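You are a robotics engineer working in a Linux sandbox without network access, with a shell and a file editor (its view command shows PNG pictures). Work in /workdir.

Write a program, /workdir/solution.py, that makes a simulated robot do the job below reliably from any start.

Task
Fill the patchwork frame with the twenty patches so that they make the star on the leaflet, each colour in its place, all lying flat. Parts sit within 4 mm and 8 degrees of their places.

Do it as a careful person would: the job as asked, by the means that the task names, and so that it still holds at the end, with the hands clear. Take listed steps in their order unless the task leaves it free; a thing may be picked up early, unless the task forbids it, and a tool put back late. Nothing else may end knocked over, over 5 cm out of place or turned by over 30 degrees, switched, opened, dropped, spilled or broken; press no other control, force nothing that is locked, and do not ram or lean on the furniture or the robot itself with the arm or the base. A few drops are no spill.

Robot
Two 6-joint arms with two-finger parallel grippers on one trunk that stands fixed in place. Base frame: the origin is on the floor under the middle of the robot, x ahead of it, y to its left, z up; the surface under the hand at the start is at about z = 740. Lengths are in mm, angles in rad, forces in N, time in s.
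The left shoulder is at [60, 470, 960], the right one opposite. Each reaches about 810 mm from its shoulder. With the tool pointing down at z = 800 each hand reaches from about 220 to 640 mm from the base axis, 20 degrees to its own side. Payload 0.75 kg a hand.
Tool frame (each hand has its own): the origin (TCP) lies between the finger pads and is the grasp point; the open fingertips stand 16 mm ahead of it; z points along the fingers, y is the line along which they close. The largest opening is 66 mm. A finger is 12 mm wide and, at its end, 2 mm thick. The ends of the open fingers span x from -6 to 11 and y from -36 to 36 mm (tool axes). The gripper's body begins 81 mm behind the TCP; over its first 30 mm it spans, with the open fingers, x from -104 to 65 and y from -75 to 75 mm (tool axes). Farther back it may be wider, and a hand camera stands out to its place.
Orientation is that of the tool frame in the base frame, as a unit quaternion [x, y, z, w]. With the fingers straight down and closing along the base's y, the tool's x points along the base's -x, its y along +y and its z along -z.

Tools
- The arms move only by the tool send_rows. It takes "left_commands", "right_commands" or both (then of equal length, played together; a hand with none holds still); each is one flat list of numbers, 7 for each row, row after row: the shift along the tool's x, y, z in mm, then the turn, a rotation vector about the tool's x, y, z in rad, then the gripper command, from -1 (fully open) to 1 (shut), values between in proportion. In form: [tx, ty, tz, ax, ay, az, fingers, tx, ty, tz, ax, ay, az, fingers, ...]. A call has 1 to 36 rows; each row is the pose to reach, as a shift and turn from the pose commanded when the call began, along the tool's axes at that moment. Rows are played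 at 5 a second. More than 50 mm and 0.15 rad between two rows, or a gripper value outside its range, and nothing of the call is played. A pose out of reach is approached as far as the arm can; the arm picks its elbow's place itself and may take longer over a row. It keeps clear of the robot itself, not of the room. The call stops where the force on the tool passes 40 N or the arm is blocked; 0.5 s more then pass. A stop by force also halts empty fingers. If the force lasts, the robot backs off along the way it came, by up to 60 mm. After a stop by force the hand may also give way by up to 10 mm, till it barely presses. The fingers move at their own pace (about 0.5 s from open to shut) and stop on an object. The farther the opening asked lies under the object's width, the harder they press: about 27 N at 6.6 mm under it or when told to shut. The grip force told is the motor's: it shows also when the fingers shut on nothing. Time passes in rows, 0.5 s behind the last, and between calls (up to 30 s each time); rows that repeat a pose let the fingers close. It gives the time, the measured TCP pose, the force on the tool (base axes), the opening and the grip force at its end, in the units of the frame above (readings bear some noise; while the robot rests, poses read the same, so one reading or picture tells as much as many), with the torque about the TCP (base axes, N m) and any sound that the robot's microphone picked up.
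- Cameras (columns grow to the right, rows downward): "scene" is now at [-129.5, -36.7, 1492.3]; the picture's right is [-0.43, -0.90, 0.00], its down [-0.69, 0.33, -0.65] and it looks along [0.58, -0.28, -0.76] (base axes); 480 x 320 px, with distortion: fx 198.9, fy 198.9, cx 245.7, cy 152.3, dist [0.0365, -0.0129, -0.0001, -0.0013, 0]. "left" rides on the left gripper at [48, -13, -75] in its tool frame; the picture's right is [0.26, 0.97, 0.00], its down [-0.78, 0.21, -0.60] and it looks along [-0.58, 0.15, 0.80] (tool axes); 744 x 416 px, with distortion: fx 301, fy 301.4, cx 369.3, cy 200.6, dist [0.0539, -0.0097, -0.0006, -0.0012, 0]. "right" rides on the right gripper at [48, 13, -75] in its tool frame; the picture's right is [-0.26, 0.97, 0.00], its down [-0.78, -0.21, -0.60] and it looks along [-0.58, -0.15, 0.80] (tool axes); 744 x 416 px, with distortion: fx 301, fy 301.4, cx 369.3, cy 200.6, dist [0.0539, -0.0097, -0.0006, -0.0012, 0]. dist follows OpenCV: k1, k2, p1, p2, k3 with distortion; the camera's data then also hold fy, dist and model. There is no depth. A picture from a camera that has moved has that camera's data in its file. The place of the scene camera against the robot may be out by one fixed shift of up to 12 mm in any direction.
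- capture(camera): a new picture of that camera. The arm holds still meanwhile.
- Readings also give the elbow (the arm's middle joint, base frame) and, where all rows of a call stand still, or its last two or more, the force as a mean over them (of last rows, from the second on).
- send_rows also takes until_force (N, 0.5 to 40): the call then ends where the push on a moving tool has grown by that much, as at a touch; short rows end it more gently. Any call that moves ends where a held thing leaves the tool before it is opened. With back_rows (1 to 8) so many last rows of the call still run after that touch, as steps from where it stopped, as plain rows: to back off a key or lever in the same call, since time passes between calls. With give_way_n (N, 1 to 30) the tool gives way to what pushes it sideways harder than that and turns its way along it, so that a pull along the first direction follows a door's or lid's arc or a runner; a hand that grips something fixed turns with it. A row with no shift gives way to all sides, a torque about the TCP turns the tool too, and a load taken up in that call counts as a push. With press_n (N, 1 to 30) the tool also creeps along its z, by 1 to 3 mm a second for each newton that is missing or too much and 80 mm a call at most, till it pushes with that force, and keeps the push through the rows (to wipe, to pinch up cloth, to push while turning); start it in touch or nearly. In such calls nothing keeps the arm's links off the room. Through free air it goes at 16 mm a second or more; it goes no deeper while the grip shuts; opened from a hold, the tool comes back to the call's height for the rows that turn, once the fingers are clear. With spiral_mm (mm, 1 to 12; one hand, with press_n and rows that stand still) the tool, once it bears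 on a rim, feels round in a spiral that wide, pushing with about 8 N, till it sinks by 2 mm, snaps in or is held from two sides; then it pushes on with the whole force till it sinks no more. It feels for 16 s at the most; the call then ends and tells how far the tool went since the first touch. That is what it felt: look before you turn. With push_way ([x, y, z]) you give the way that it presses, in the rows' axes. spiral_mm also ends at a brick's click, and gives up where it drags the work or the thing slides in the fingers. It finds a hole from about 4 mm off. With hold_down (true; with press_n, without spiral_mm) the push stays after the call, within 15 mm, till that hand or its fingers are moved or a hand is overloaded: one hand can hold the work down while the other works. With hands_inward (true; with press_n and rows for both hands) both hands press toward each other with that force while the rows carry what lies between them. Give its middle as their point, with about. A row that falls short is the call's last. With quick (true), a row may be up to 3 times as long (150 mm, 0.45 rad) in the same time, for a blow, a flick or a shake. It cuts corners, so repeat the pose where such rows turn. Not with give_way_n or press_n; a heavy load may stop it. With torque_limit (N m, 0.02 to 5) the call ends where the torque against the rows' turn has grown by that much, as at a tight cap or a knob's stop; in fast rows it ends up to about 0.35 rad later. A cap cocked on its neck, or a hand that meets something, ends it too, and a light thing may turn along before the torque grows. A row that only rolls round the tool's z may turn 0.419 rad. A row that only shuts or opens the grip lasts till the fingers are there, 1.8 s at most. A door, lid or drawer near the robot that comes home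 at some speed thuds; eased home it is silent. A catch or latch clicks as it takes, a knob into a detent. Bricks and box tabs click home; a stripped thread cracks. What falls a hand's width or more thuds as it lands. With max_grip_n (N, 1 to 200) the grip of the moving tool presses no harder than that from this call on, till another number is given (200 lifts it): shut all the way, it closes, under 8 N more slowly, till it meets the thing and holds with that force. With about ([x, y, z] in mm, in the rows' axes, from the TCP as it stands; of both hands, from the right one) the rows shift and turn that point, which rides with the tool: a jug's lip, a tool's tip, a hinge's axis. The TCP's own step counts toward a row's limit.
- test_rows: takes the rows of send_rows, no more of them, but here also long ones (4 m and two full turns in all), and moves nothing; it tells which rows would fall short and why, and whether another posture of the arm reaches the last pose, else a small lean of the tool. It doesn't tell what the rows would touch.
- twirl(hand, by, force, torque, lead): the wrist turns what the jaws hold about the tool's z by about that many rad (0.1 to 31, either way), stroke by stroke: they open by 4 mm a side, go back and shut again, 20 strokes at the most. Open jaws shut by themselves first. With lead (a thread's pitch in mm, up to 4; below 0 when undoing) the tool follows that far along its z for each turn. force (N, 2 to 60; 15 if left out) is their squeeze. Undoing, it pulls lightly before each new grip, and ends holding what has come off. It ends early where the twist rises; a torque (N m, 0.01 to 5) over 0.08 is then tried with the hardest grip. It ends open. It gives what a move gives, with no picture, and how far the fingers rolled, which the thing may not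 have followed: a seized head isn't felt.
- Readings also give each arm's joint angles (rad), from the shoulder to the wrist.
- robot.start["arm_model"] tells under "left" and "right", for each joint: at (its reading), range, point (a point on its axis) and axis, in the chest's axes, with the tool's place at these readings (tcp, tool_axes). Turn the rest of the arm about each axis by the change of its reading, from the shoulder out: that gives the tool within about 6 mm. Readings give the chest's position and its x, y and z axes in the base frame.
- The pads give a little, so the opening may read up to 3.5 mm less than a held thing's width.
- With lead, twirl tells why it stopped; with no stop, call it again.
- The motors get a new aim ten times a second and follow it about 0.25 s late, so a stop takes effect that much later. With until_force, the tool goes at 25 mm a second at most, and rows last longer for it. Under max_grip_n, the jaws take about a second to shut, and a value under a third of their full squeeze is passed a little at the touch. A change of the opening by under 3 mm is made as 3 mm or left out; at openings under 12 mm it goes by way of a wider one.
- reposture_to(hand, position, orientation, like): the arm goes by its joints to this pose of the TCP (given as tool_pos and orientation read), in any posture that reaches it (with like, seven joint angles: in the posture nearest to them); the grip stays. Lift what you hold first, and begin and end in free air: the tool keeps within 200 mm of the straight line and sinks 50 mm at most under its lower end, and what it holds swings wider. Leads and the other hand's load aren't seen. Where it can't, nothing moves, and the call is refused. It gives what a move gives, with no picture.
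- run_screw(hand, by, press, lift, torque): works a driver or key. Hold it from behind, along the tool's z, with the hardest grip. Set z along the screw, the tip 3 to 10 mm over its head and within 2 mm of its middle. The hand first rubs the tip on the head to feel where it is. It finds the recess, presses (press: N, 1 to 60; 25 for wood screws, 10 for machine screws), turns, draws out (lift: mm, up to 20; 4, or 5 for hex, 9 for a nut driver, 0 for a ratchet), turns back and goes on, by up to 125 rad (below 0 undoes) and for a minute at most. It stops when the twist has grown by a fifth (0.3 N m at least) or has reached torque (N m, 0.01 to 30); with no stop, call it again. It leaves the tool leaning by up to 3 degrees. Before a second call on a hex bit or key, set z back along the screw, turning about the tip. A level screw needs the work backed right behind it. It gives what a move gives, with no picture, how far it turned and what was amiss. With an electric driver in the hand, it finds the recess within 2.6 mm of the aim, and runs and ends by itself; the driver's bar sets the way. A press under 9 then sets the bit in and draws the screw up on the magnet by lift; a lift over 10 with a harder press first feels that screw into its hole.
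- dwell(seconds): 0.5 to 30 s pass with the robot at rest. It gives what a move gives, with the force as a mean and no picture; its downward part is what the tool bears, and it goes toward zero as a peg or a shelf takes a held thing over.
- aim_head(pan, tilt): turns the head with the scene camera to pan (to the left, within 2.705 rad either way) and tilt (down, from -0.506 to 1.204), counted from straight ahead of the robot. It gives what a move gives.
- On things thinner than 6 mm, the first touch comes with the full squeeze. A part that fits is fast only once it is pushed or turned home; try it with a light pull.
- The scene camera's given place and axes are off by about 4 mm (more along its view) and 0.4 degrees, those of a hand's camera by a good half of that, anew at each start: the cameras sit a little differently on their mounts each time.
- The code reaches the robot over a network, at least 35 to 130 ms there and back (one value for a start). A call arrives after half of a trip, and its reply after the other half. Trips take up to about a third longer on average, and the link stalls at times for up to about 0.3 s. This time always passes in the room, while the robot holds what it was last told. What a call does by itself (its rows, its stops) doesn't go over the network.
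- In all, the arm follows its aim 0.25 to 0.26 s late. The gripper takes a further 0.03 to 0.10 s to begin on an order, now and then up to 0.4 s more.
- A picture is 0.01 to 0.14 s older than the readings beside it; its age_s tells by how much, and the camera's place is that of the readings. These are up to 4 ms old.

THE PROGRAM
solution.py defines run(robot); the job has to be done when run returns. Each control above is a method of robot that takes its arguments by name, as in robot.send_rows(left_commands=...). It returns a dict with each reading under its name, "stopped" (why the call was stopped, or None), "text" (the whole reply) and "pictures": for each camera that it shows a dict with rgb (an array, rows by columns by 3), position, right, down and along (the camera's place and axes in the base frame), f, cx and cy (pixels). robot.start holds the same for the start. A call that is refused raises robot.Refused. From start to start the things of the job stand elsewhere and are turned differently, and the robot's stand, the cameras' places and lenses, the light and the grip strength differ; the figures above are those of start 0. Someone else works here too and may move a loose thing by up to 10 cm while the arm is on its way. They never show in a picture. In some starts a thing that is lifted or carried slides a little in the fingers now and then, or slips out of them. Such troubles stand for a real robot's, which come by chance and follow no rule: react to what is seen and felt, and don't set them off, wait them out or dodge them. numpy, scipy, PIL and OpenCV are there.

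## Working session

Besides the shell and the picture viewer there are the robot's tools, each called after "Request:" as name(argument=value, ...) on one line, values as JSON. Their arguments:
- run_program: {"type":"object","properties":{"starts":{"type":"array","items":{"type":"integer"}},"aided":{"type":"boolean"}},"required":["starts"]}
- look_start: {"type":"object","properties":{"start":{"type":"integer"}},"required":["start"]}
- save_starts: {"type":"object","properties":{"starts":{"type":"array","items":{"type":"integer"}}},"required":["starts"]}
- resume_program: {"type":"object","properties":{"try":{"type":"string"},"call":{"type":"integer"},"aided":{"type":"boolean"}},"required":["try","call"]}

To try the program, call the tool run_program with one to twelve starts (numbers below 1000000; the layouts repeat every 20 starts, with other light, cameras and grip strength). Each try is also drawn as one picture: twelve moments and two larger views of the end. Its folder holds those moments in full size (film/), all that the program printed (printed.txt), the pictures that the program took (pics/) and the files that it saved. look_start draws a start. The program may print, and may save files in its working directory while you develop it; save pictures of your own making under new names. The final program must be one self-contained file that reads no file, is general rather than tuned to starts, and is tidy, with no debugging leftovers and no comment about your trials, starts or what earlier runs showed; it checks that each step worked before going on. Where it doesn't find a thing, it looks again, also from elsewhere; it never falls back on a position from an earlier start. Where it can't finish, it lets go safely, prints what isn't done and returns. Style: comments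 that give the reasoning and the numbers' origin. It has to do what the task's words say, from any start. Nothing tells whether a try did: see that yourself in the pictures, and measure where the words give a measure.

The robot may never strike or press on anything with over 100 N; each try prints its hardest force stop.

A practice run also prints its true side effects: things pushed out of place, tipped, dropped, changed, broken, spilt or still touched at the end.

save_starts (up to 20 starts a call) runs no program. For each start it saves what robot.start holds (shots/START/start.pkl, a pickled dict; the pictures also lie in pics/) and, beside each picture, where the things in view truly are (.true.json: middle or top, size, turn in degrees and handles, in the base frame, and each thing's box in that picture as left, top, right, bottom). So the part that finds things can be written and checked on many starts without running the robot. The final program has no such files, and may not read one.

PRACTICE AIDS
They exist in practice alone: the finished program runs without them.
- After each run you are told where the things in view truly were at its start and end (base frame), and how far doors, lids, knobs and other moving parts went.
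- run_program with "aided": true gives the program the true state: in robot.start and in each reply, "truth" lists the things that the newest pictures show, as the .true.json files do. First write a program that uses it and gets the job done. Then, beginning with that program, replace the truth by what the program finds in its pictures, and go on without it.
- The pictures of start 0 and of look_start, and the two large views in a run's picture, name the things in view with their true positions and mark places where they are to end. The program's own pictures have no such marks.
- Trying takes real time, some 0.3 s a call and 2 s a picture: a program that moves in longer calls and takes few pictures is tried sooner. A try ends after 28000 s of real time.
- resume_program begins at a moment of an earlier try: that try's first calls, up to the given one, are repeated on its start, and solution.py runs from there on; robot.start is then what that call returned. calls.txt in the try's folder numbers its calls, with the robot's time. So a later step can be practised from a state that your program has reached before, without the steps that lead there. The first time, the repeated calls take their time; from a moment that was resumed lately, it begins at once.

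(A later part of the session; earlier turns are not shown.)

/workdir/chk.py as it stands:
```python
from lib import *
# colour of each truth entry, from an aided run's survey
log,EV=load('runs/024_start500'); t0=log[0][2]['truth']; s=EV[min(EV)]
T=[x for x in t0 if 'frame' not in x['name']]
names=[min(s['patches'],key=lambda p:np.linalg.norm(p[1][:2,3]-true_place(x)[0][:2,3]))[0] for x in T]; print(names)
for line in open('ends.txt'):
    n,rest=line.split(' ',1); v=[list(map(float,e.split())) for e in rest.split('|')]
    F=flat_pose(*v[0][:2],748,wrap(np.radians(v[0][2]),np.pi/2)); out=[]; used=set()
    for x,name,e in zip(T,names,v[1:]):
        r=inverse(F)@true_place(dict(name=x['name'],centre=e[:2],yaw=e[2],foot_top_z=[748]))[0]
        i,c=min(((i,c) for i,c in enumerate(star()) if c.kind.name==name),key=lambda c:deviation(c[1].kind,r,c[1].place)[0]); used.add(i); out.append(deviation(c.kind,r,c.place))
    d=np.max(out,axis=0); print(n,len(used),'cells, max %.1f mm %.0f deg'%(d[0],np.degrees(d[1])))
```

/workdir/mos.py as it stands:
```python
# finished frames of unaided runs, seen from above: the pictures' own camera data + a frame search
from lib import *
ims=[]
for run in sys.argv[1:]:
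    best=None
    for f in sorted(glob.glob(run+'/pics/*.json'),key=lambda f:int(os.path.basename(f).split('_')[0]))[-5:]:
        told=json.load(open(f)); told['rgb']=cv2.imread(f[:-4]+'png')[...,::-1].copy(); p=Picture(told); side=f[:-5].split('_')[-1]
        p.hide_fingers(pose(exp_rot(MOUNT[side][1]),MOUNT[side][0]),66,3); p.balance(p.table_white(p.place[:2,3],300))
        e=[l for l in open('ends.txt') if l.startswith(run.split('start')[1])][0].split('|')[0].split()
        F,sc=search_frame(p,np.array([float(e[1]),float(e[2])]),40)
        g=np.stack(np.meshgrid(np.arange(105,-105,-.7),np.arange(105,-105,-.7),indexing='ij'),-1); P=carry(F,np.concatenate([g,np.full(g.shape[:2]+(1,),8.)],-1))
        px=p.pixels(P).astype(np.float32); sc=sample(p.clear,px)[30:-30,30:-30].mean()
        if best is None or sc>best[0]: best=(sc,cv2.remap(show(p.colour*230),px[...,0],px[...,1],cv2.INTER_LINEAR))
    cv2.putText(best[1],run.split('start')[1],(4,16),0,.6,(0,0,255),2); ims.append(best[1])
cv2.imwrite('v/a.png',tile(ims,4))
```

View /workdir/runs/029_start900/film.png

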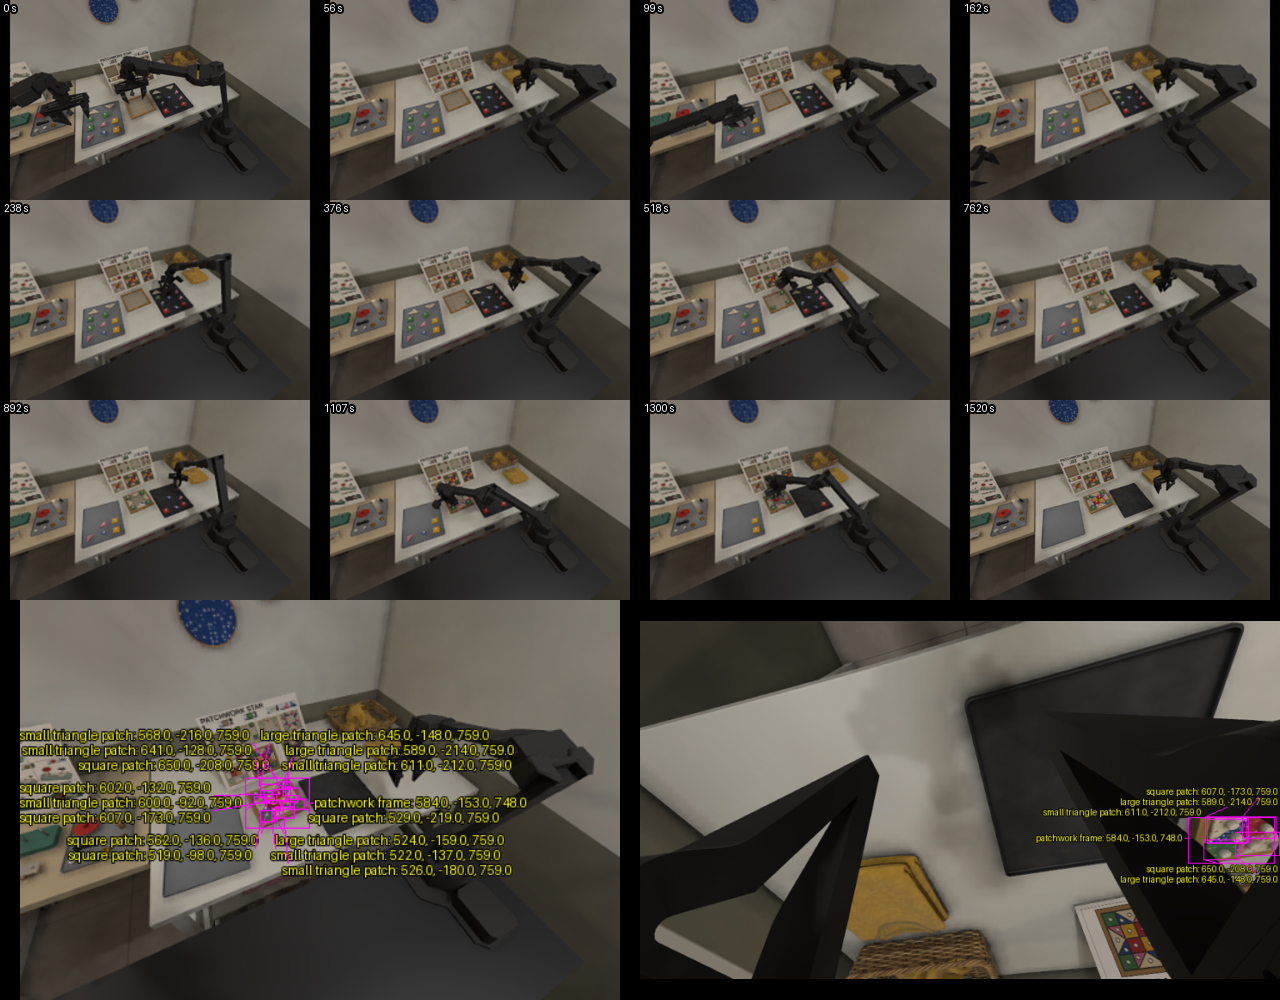

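Request:
run_program(starts=[912,913,914,915,916,917,918,919])

```text
start 912: the program ran to its end; ended at 1286 s after 595 calls; force stops 0; side effects: none; picture: runs/030_start912/film.png
truly, at the start (base frame, mm): patchwork frame middle [460.0, -90.0, 748.0], turned -90.0 degrees; square patch middle [483.0, -291.0, 755.0], turned 102.0 degrees; large triangle patch middle [566.0, -391.0, 755.0], turned -83.0 degrees; small triangle patch middle [367.0, -350.0, 755.0], turned -107.0 degrees; small triangle patch middle [334.0, 238.0, 755.0], turned -178.0 degrees; square patch middle [336.0, -288.0, 755.0], turned -174.0 degrees; square patch middle [484.0, 231.0, 755.0], turned 86.0 degrees; large triangle patch middle [555.0, -250.0, 755.0], turned -176.0 degrees; small triangle patch middle [329.0, 167.0, 755.0], turned 87.0 degrees; small triangle patch middle [432.0, -426.0, 755.0], turned 5.0 degrees; square patch middle [400.0, 84.0, 755.0], turned 170.0 degrees; square patch middle [410.0, 236.0, 755.0], turned -91.0 degrees; large triangle patch middle [541.0, 93.0, 755.0], turned -98.0 degrees; small triangle patch middle [408.0, -280.0, 755.0], turned -167.0 degrees; small triangle patch middle [505.0, -416.0, 755.0], turned 13.0 degrees; square patch middle [357.0, -438.0, 755.0], turned -79.0 degrees
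truly, at the end (base frame, mm): patchwork frame middle [459.0, -90.0, 748.0], turned -90.0 degrees; square patch middle [399.0, -30.0, 759.0], turned -179.0 degrees; large triangle patch middle [459.0, -151.0, 759.0], turned 180.0 degrees; small triangle patch middle [437.0, -31.0, 759.0], turned 1.0 degrees; small triangle patch middle [519.0, -112.0, 759.0], turned 1.0 degrees; square patch middle [438.0, -70.0, 759.0], turned -90.0 degrees; square patch middle [519.0, -30.0, 759.0], turned 180.0 degrees; large triangle patch middle [398.0, -90.0, 759.0], turned 90.0 degrees; small triangle patch middle [519.0, -69.0, 759.0], turned -90.0 degrees; small triangle patch middle [437.0, -150.0, 759.0], turned -88.0 degrees; square patch middle [438.0, -111.0, 759.0], turned -90.0 degrees; square patch middle [520.0, -151.0, 759.0], turned 180.0 degrees; large triangle patch middle [520.0, -91.0, 759.0], turned -90.0 degrees; small triangle patch middle [481.0, -150.0, 759.0], turned 179.0 degrees; small triangle patch middle [399.0, -70.0, 759.0], turned -180.0 degrees; square patch middle [480.0, -111.0, 759.0], turned -180.0 degrees
The star is complete.

start 913: the program ran to its end; ended at 1053 s after 509 calls; force stops 0; side effects: none; picture: runs/030_start913/film.png
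truly, at the start (base frame, mm): patchwork frame middle [429.0, -29.0, 748.0], turned -91.0 degrees; square patch middle [492.0, -219.0, 755.0], turned -178.0 degrees; large triangle patch middle [558.0, -353.0, 755.0], turned -91.0 degrees; small triangle patch middle [346.0, -297.0, 755.0], turned -83.0 degrees; small triangle patch middle [326.0, 293.0, 755.0], turned -176.0 degrees; square patch middle [344.0, -219.0, 755.0], turned 179.0 degrees; square patch middle [476.0, 290.0, 755.0], turned 88.0 degrees; large triangle patch middle [558.0, -236.0, 755.0], turned -96.0 degrees; small triangle patch middle [323.0, 222.0, 755.0], turned 89.0 degrees; small triangle patch middle [420.0, -369.0, 755.0], turned -3.0 degrees; square patch middle [453.0, 120.0, 755.0], turned 13.0 degrees; square patch middle [402.0, 293.0, 755.0], turned -89.0 degrees; large triangle patch middle [537.0, 154.0, 755.0], turned -96.0 degrees; small triangle patch middle [416.0, -221.0, 755.0], turned -174.0 degrees; small triangle patch middle [494.0, -369.0, 755.0], turned 5.0 degrees; square patch middle [344.0, -371.0, 755.0], turned -87.0 degrees
truly, at the end (base frame, mm): patchwork frame middle [429.0, -28.0, 748.0], turned -91.0 degrees; square patch middle [367.0, -87.0, 759.0], turned -1.0 degrees; large triangle patch middle [428.0, -90.0, 759.0], turned 179.0 degrees; small triangle patch middle [489.0, -8.0, 759.0], turned -91.0 degrees; small triangle patch middle [451.0, 31.0, 759.0], turned 89.0 degrees; square patch middle [408.0, -7.0, 759.0], turned -1.0 degrees; square patch middle [369.0, 33.0, 759.0], turned 179.0 degrees; large triangle patch middle [368.0, -27.0, 759.0], turned 89.0 degrees; small triangle patch middle [408.0, 32.0, 759.0], turned -2.0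 degrees; small triangle patch middle [489.0, -52.0, 759.0], turned -1.0 degrees; square patch middle [450.0, -8.0, 759.0], turned 89.0 degrees; square patch middle [490.0, 31.0, 759.0], turned 89.0 degrees; large triangle patch middle [490.0, -29.0, 759.0], turned -91.0 degrees; small triangle patch middle [369.0, -48.0, 759.0], turned 89.0 degrees; small triangle patch middle [407.0, -88.0, 759.0], turned -92.0 degrees; square patch middle [449.0, -50.0, 759.0], turned 179.0 degrees
The star is complete.

start 914: the program ran to its end; ended at 1100 s after 560 calls; force stops 0; side effects: none; picture: runs/030_start914/film.png
truly, at the start (base frame, mm): patchwork frame middle [446.0, -197.0, 748.0], turned -84.0 degrees; square patch middle [503.0, -369.0, 755.0], turned -177.0 degrees; large triangle patch middle [585.0, -540.0, 755.0], turned 40.0 degrees; small triangle patch middle [359.0, -450.0, 755.0], turned -82.0 degrees; small triangle patch middle [342.0, 139.0, 755.0], turned -174.0 degrees; square patch middle [355.0, -373.0, 755.0], turned 180.0 degrees; square patch middle [492.0, 141.0, 755.0], turned 90.0 degrees; large triangle patch middle [576.0, -409.0, 755.0], turned -121.0 degrees; small triangle patch middle [342.0, 67.0, 755.0], turned 91.0 degrees; small triangle patch middle [434.0, -521.0, 755.0], turned -2.0 degrees; square patch middle [418.0, -11.0, 755.0], turned 174.0 degrees; square patch middle [418.0, 141.0, 755.0], turned -87.0 degrees; large triangle patch middle [630.0, 110.0, 751.0], turned -96.0 degrees; small triangle patch middle [427.0, -373.0, 755.0], turned -173.0 degrees; small triangle patch middle [508.0, -519.0, 755.0], turned 7.0 degrees; square patch middle [339.0, -508.0, 755.0], turned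 -72.0 degrees
truly, at the end (base frame, mm): patchwork frame middle [445.0, -197.0, 748.0], turned -84.0 degrees; square patch middle [499.0, -132.0, 759.0], turned -174.0 degrees; large triangle patch middle [506.0, -191.0, 759.0], turned -84.0 degrees; small triangle patch middle [472.0, -256.0, 759.0], turned -174.0 degrees; small triangle patch middle [429.0, -258.0, 759.0], turned -84.0 degrees; square patch middle [422.0, -179.0, 759.0], turned -84.0 degrees; square patch middle [391.0, -264.0, 759.0], turned 6.0 degrees; large triangle patch middle [438.0, -136.0, 759.0], turned 6.0 degrees; small triangle patch middle [387.0, -226.0, 759.0], turned 96.0 degrees; small triangle patch middle [460.0, -135.0, 759.0], turned 96.0 degrees; square patch middle [427.0, -219.0, 759.0], turned 6.0 degrees; square patch middle [511.0, -251.0, 759.0], turned -174.0 degrees; large triangle patch middle [451.0, -258.0, 759.0], turned -174.0 degrees; small triangle patch middle [501.0, -170.0, 759.0], turned -85.0 degrees; small triangle patch middle [508.0, -213.0, 759.0], turned 6.0 degrees; square patch middle [467.0, -215.0, 759.0], turned -84.0 degrees
The star is complete.

start 915: the program ran to its end; ended at 1139 s after 545 calls; force stops 0; side effects: none; picture: runs/030_start915/film.png
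truly, at the start (base frame, mm): patchwork frame middle [404.0, -195.0, 748.0], turned -85.0 degrees; square patch middle [442.0, -369.0, 755.0], turned -178.0 degrees; large triangle patch middle [520.0, -535.0, 755.0], turned 165.0 degrees; small triangle patch middle [438.0, -435.0, 755.0], turned -168.0 degrees; small triangle patch middle [292.0, 139.0, 755.0], turned -174.0 degrees; square patch middle [294.0, -369.0, 755.0], turned 179.0 degrees; square patch middle [442.0, 141.0, 755.0], turned 90.0 degrees; large triangle patch middle [508.0, -386.0, 755.0], turned -96.0 degrees; small triangle patch middle [375.0, -15.0, 755.0], turned -62.0 degrees; small triangle patch middle [370.0, -519.0, 755.0], turned -3.0 degrees; square patch middle [512.0, 123.0, 755.0], turned -145.0 degrees; square patch middle [368.0, 141.0, 755.0], turned -87.0 degrees; large triangle patch middle [508.0, 7.0, 755.0], turned -94.0 degrees; small triangle patch middle [366.0, -371.0, 755.0], turned -174.0 degrees; small triangle patch middle [444.0, -519.0, 755.0], turned 5.0 degrees; square patch middle [284.0, -512.0, 755.0], turned 77.0 degrees
truly, at the end (base frame, mm): patchwork frame middle [404.0, -195.0, 748.0], turned -85.0 degrees; square patch middle [460.0, -130.0, 759.0], turned -175.0 degrees; large triangle patch middle [399.0, -134.0, 759.0], turned 5.0 degrees; small triangle patch middle [378.0, -136.0, 759.0], turned 5.0 degrees; small triangle patch middle [388.0, -257.0, 759.0], turned -86.0 degrees; square patch middle [382.0, -175.0, 759.0], turned -85.0 degrees; square patch middle [348.0, -260.0, 759.0], turned -86.0 degrees; large triangle patch middle [465.0, -190.0, 759.0], turned -85.0 degrees; small triangle patch middle [463.0, -168.0, 759.0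], turned -85.0 degrees; small triangle patch middle [421.0, -133.0, 759.0], turned 95.0 degrees; square patch middle [385.0, -216.0, 759.0], turned 5.0 degrees; square patch middle [469.0, -250.0, 759.0], turned -175.0 degrees; large triangle patch middle [343.0, -198.0, 759.0], turned 95.0 degrees; small triangle patch middle [345.0, -221.0, 759.0], turned 95.0 degrees; small triangle patch middle [466.0, -210.0, 759.0], turned 5.0 degrees; square patch middle [426.0, -213.0, 759.0], turned 4.0 degrees
The star is complete.

start 916: the program ran to its end; ended at 1117 s after 562 calls; force stops 0; side effects: none; picture: runs/030_start916/film.png
truly, at the start (base frame, mm): patchwork frame middle [431.0, -125.0, 748.0], turned -89.0 degrees; square patch middle [491.0, -323.0, 755.0], turned -177.0 degrees; large triangle patch middle [562.0, -472.0, 755.0], turned 113.0 degrees; small triangle patch middle [347.0, -403.0, 755.0], turned -82.0 degrees; small triangle patch middle [327.0, 198.0, 755.0], turned -176.0 degrees; square patch middle [343.0, -326.0, 755.0], turned 180.0 degrees; square patch middle [477.0, 197.0, 755.0], turned 89.0 degrees; large triangle patch middle [578.0, -322.0, 755.0], turned 118.0 degrees; small triangle patch middle [325.0, 126.0, 755.0], turned 90.0 degrees; small triangle patch middle [423.0, -474.0, 755.0], turned -2.0 degrees; square patch middle [402.0, 70.0, 755.0], turned 7.0 degrees; square patch middle [403.0, 199.0, 755.0], turned -89.0 degrees; large triangle patch middle [540.0, 62.0, 755.0], turned -95.0 degrees; small triangle patch middle [415.0, -326.0, 755.0], turned -173.0 degrees; small triangle patch middle [496.0, -472.0, 755.0], turned 6.0 degrees; square patch middle [347.0, -478.0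, 755.0], turned -86.0 degrees
truly, at the end (base frame, mm): patchwork frame middle [429.0, -125.0, 748.0], turned -89.0 degrees; square patch middle [367.0, -66.0, 759.0], turned -89.0 degrees; large triangle patch middle [368.0, -125.0, 759.0], turned 91.0 degrees; small triangle patch middle [451.0, -185.0, 759.0], turned -179.0 degrees; small triangle patch middle [408.0, -185.0, 759.0], turned -89.0 degrees; square patch middle [407.0, -104.0, 759.0], turned -89.0 degrees; square patch middle [488.0, -63.0, 759.0], turned -179.0 degrees; large triangle patch middle [490.0, -124.0, 759.0], turned -89.0 degrees; small triangle patch middle [369.0, -148.0, 759.0], turned 91.0 degrees; small triangle patch middle [368.0, -104.0, 759.0], turned -180.0 degrees; square patch middle [410.0, -144.0, 759.0], turned -179.0 degrees; square patch middle [490.0, -184.0, 759.0], turned -179.0 degrees; large triangle patch middle [429.0, -186.0, 759.0], turned -179.0 degrees; small triangle patch middle [405.0, -65.0, 759.0], turned 1.0 degrees; small triangle patch middle [490.0, -145.0, 759.0], turned 1.0 degrees; square patch middle [450.0, -146.0, 759.0], turned -179.0 degrees
The star is complete.

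start 917: the program ran to its end; ended at 1568 s after 720 calls; force stops 0; side effects: none; picture: runs/030_start917/film.png
truly, at the start (base frame, mm): patchwork frame middle [515.0, -85.0, 748.0], turned -93.0 degrees; square patch middle [540.0, -270.0, 755.0], turned 179.0 degrees; large triangle patch middle [599.0, -407.0, 755.0], turned -94.0 degrees; small triangle patch middle [429.0, -341.0, 755.0], turned 29.0 degrees; small triangle patch middle [385.0, 231.0, 755.0], turned -174.0 degrees; square patch middle [404.0, -252.0, 755.0], turned 100.0 degrees; square patch middle [535.0, 235.0, 755.0], turned 90.0 degrees; large triangle patch middle [605.0, -291.0, 755.0], turned -99.0 degrees; small triangle patch middle [385.0, 160.0, 755.0], turned 91.0 degrees; small triangle patch middle [460.0, -416.0, 755.0], turned -6.0 degrees; square patch middle [461.0, 82.0, 755.0], turned 174.0 degrees; square patch middle [461.0, 234.0, 755.0], turned -87.0 degrees; large triangle patch middle [678.0, 210.0, 751.0], turned -98.0 degrees; small triangle patch middle [464.0, -268.0, 755.0], turned -177.0 degrees; small triangle patch middle [534.0, -419.0, 755.0], turned 2.0 degrees; square patch middle [532.0, -358.0, 755.0], turned 96.0 degrees
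truly, at the end (base frame, mm): patchwork frame middle [514.0, -87.0, 748.0], turned -94.0 degrees; square patch middle [449.0, -143.0, 759.0], turned -4.0 degrees; large triangle patch middle [454.0, -84.0, 759.0], turned 85.0 degrees; small triangle patch middle [532.0, -149.0, 759.0], turned 176.0 degrees; small triangle patch middle [540.0, -30.0, 759.0], turned 85.0 degrees; square patch middle [496.0, -66.0, 759.0], turned -94.0 degrees; square patch middle [579.0, -31.0, 759.0], turned -94.0 degrees; large triangle patch middle [511.0, -148.0, 759.0], turned 176.0 degrees; small triangle patch middle [576.0, -71.0, 759.0], turned -94.0 degrees; small triangle patch middle [457.0, -62.0, 759.0], turned 177.0 degrees; square patch middle [492.0, -107.0, 759.0], turned 86.0 degrees; square patch middle [571.0, -152.0, 759.0], turned -94.0 degrees; large triangle patch middle [575.0, -92.0, 759.0], turned -94.0 degrees; small triangle patch middle [453.0, -105.0, 759.0], turned 86.0 degrees; small triangle patch middle [488.0, -147.0, 759.0], turned -94.0 degrees; square patch middle [535.0, -108.0, 759.0], turned -4.0 degrees
The star is complete.

start 918: the program ran to its end; ended at 1034 s after 519 calls; force stops 0; side effects: none; picture: runs/030_start918/film.png
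truly, at the start (base frame, mm): patchwork frame middle [403.0, -195.0, 748.0], turned -93.0 degrees; square patch middle [451.0, -365.0, 755.0], turned -179.0 degrees; large triangle patch middle [514.0, -500.0, 755.0], turned -92.0 degrees; small triangle patch middle [304.0, -440.0, 755.0], turned -84.0 degrees; small triangle patch middle [304.0, 149.0, 755.0], turned -180.0 degrees; square patch middle [303.0, -362.0, 755.0], turned 177.0 degrees; square patch middle [453.0, 137.0, 755.0], turned 84.0 degrees; large triangle patch middle [516.0, -384.0, 755.0], turned -97.0 degrees; small triangle patch middle [297.0, 78.0, 755.0], turned 85.0 degrees; small triangle patch middle [376.0, -514.0, 755.0], turned -4.0 degrees; square patch middle [365.0, -7.0, 755.0], turned 168.0 degrees; square patch middle [379.0, 144.0, 755.0], turned -93.0 degrees; large triangle patch middle [506.0, -2.0, 755.0], turned -99.0 degrees; small triangle patch middle [375.0, -366.0, 755.0], turned -176.0 degrees; small triangle patch middle [450.0, -515.0, 755.0], turned 4.0 degrees; square patch middle [300.0, -514.0, 755.0], turned -88.0 degrees
truly, at the end (base frame, mm): patchwork frame middle [404.0, -195.0, 748.0], turned -93.0 degrees; square patch middle [468.0, -138.0, 759.0], turned 177.0 degrees; large triangle patch middle [465.0, -198.0, 759.0], turned -93.0 degrees; small triangle patch middle [342.0, -213.0, 759.0], turned 88.0 degrees; small triangle patch middle [380.0, -253.0, 759.0], turned -94.0 degrees; square patch middle [384.0, -174.0, 759.0], turned -94.0 degrees; square patch middle [340.0, -252.0, 759.0], turned -93.0 degrees; large triangle patch middle [408.0, -134.0, 759.0], turned -3.0 degrees; small triangle patch middle [422.0, -256.0, 759.0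], turned 177.0 degrees; small triangle patch middle [429.0, -137.0, 759.0], turned 87.0 degrees; square patch middle [426.0, -175.0, 759.0], turned 88.0 degrees; square patch middle [461.0, -259.0, 759.0], turned 177.0 degrees; large triangle patch middle [343.0, -191.0, 759.0], turned 87.0 degrees; small triangle patch middle [466.0, -176.0, 759.0], turned -92.0 degrees; small triangle patch middle [463.0, -220.0, 759.0], turned -3.0 degrees; square patch middle [423.0, -216.0, 759.0], turned -92.0 degrees
The star is complete.

start 919: the program ran to its end; ended at 1245 s after 606 calls; force stops 0; side effects: none; picture: runs/030_start919/film.png
truly, at the start (base frame, mm): patchwork frame middle [429.0, -97.0, 748.0], turned -96.0 degrees; square patch middle [442.0, -269.0, 755.0], turned -178.0 degrees; large triangle patch middle [508.0, -403.0, 755.0], turned -91.0 degrees; small triangle patch middle [296.0, -347.0, 755.0], turned -83.0 degrees; small triangle patch middle [296.0, 230.0, 755.0], turned -176.0 degrees; square patch middle [294.0, -269.0, 755.0], turned 179.0 degrees; square patch middle [446.0, 229.0, 755.0], turned 88.0 degrees; large triangle patch middle [508.0, -286.0, 755.0], turned -96.0 degrees; small triangle patch middle [294.0, 159.0, 755.0], turned 89.0 degrees; small triangle patch middle [370.0, -419.0, 755.0], turned -3.0 degrees; square patch middle [373.0, 106.0, 755.0], turned 174.0 degrees; square patch middle [372.0, 230.0, 755.0], turned -89.0 degrees; large triangle patch middle [446.0, 59.0, 755.0], turned 165.0 degrees; small triangle patch middle [366.0, -271.0, 755.0], turned -174.0 degrees; small triangle patch middle [444.0, -419.0, 755.0], turned 5.0 degrees; square patch middle [276.0,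 -414.0, 755.0], turned -147.0 degrees
truly, at the end (base frame, mm): patchwork frame middle [429.0, -96.0, 748.0], turned -96.0 degrees; square patch middle [374.0, -30.0, 759.0], turned -95.0 degrees; large triangle patch middle [424.0, -157.0, 759.0], turned 174.0 degrees; small triangle patch middle [445.0, -157.0, 759.0], turned 174.0 degrees; small triangle patch middle [457.0, -37.0, 759.0], turned 86.0 degrees; square patch middle [411.0, -73.0, 759.0], turned -95.0 degrees; square patch middle [483.0, -162.0, 759.0], turned -6.0 degrees; large triangle patch middle [369.0, -90.0, 759.0], turned 83.0 degrees; small triangle patch middle [367.0, -112.0, 759.0], turned 84.0 degrees; small triangle patch middle [372.0, -69.0, 759.0], turned 174.0 degrees; square patch middle [408.0, -113.0, 759.0], turned 85.0 degrees; square patch middle [495.0, -42.0, 759.0], turned 85.0 degrees; large triangle patch middle [490.0, -102.0, 759.0], turned -96.0 degrees; small triangle patch middle [413.0, -34.0, 759.0], turned -5.0 degrees; small triangle patch middle [487.0, -123.0, 759.0], turned -6.0 degrees; square patch middle [449.0, -117.0, 759.0], turned 85.0 degrees
The star is complete.
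```

```bash
cd /workdir; cat >> ends.txt <<'E'
912 459 -90 -90|399 -30 -179|459 -151 180|437 -31 1|519 -112 1|438 -70 -90|519 -30 180|398 -90 90|519 -69 -90|437 -150 -88|438 -111 -90|520 -151 180|520 -91 -90|481 -150 179|399 -70 -180|480 -111 -180
913 429 -28 -91|367 -87 -1|428 -90 179|489 -8 -91|451 31 89|408 -7 -1|369 33 179|368 -27 89|408 32 -2|489 -52 -1|450 -8 89|490 31 89|490 -29 -91|369 -48 89|407 -88 -92|449 -50 179
914 445 -197 -84|499 -132 -174|506 -191 -84|472 -256 -174|429 -258 -84|422 -179 -84|391 -264 6|438 -136 6|387 -226 96|460 -135 96|427 -219 6|511 -251 -174|451 -258 -174|501 -170 -85|508 -213 6|467 -215 -84
915 404 -195 -85|460 -130 -175|399 -134 5|378 -136 5|388 -257 -86|382 -175 -85|348 -260 -86|465 -190 -85|463 -168 -85|421 -133 95|385 -216 5|469 -250 -175|343 -198 95|345 -221 95|466 -210 5|426 -213 4
916 429 -125 -89|367 -66 -89|368 -125 91|451 -185 -179|408 -185 -89|407 -104 -89|488 -63 -179|490 -124 -89|369 -148 91|368 -104 -180|410 -144 -179|490 -184 -179|429 -186 -179|405 -65 1|490 -145 1|450 -146 -179
917 514 -87 -94|449 -143 -4|454 -84 85|532 -149 176|540 -30 85|496 -66 -94|579 -31 -94|511 -148 176|576 -71 -94|457 -62 177|492 -107 86|571 -152 -94|575 -92 -94|453 -105 86|488 -147 -94|535 -108 -4
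918 404 -195 -93|468 -138 177|465 -198 -93|342 -213 88|380 -253 -94|384 -174 -94|340 -252 -93|408 -134 -3|422 -256 177|429 -137 87|426 -175 88|461 -259 177|343 -191 87|466 -176 -92|463 -220 -3|423 -216 -92
919 429 -96 -96|374 -30 -95|424 -157 174|445 -157 174|457 -37 86|411 -73 -95|483 -162 -6|369 -90 83|367 -112 84|372 -69 174|408 -113 85|495 -42 85|490 -102 -96|413 -34 -5|487 -123 -6|449 -117 85
E
python3 chk.py | tail -8; python3 mos.py runs/030_*; cmp solution.py solution_029.py && echo same; head -12 runs/030_start917/calls.txt | cut -c1-200; cat runs/029_*/calls.txt runs/030_*/calls.txt | grep -i -c "stop\|thud\|slip"
```

```text
912 15 cells, max 1.8 mm 2 deg
913 15 cells, max 2.4 mm 1 deg
914 15 cells, max 2.5 mm 1 deg
915 15 cells, max 2.5 mm 1 deg
916 15 cells, max 2.4 mm 1 deg
917 15 cells, max 2.8 mm 1 deg
918 15 cells, max 2.1 mm 1 deg
919 15 cells, max 3.0 mm 2 deg
same
1 4.6 s send_rows
2 8.0 s send_rows
3 8.1 s capture
4 15.2 s send_rows
5 15.2 s capture
6 18.0 s send_rows
7 18.1 s capture
8 23.5 s send_rows
9 23.6 s capture
10 26.9 s send_rows
11 27.0 s capture
12 31.7 s send_rows
0
```

View /workdir/v/a.png

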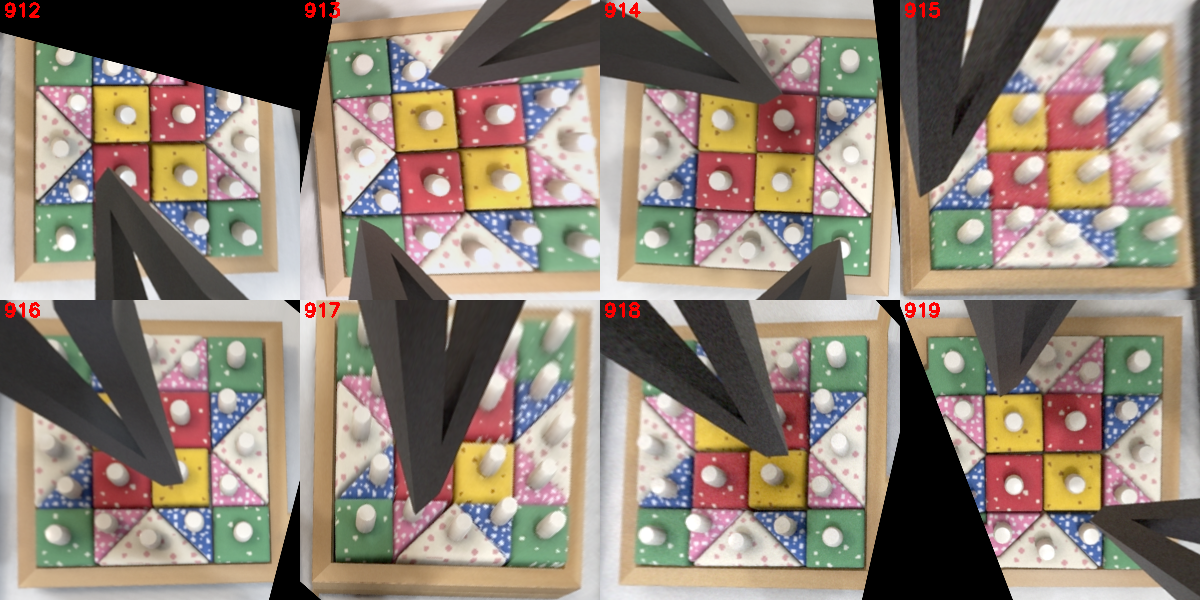

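```bash
cd /workdir; grep -n -i "trial\|earlier\|practice\|debug\|todo\|print(\|imwrite\|np.save\|np.load\| starts\b\|layout" solution.py; python3 -m pyflakes solution.py 2>/dev/null | head; python3 -c "import solution; print(callable(solution.run))"; cat runs/029_*/printed.txt runs/030_*/printed.txt | sort | uniq -c
```

```text
2021:        print("The star is complete.")
2023:        print(f"Not done: {reason}. Patches not in place: {job.missing() or 'unknown'}.")
True
     20 The star is complete.
```

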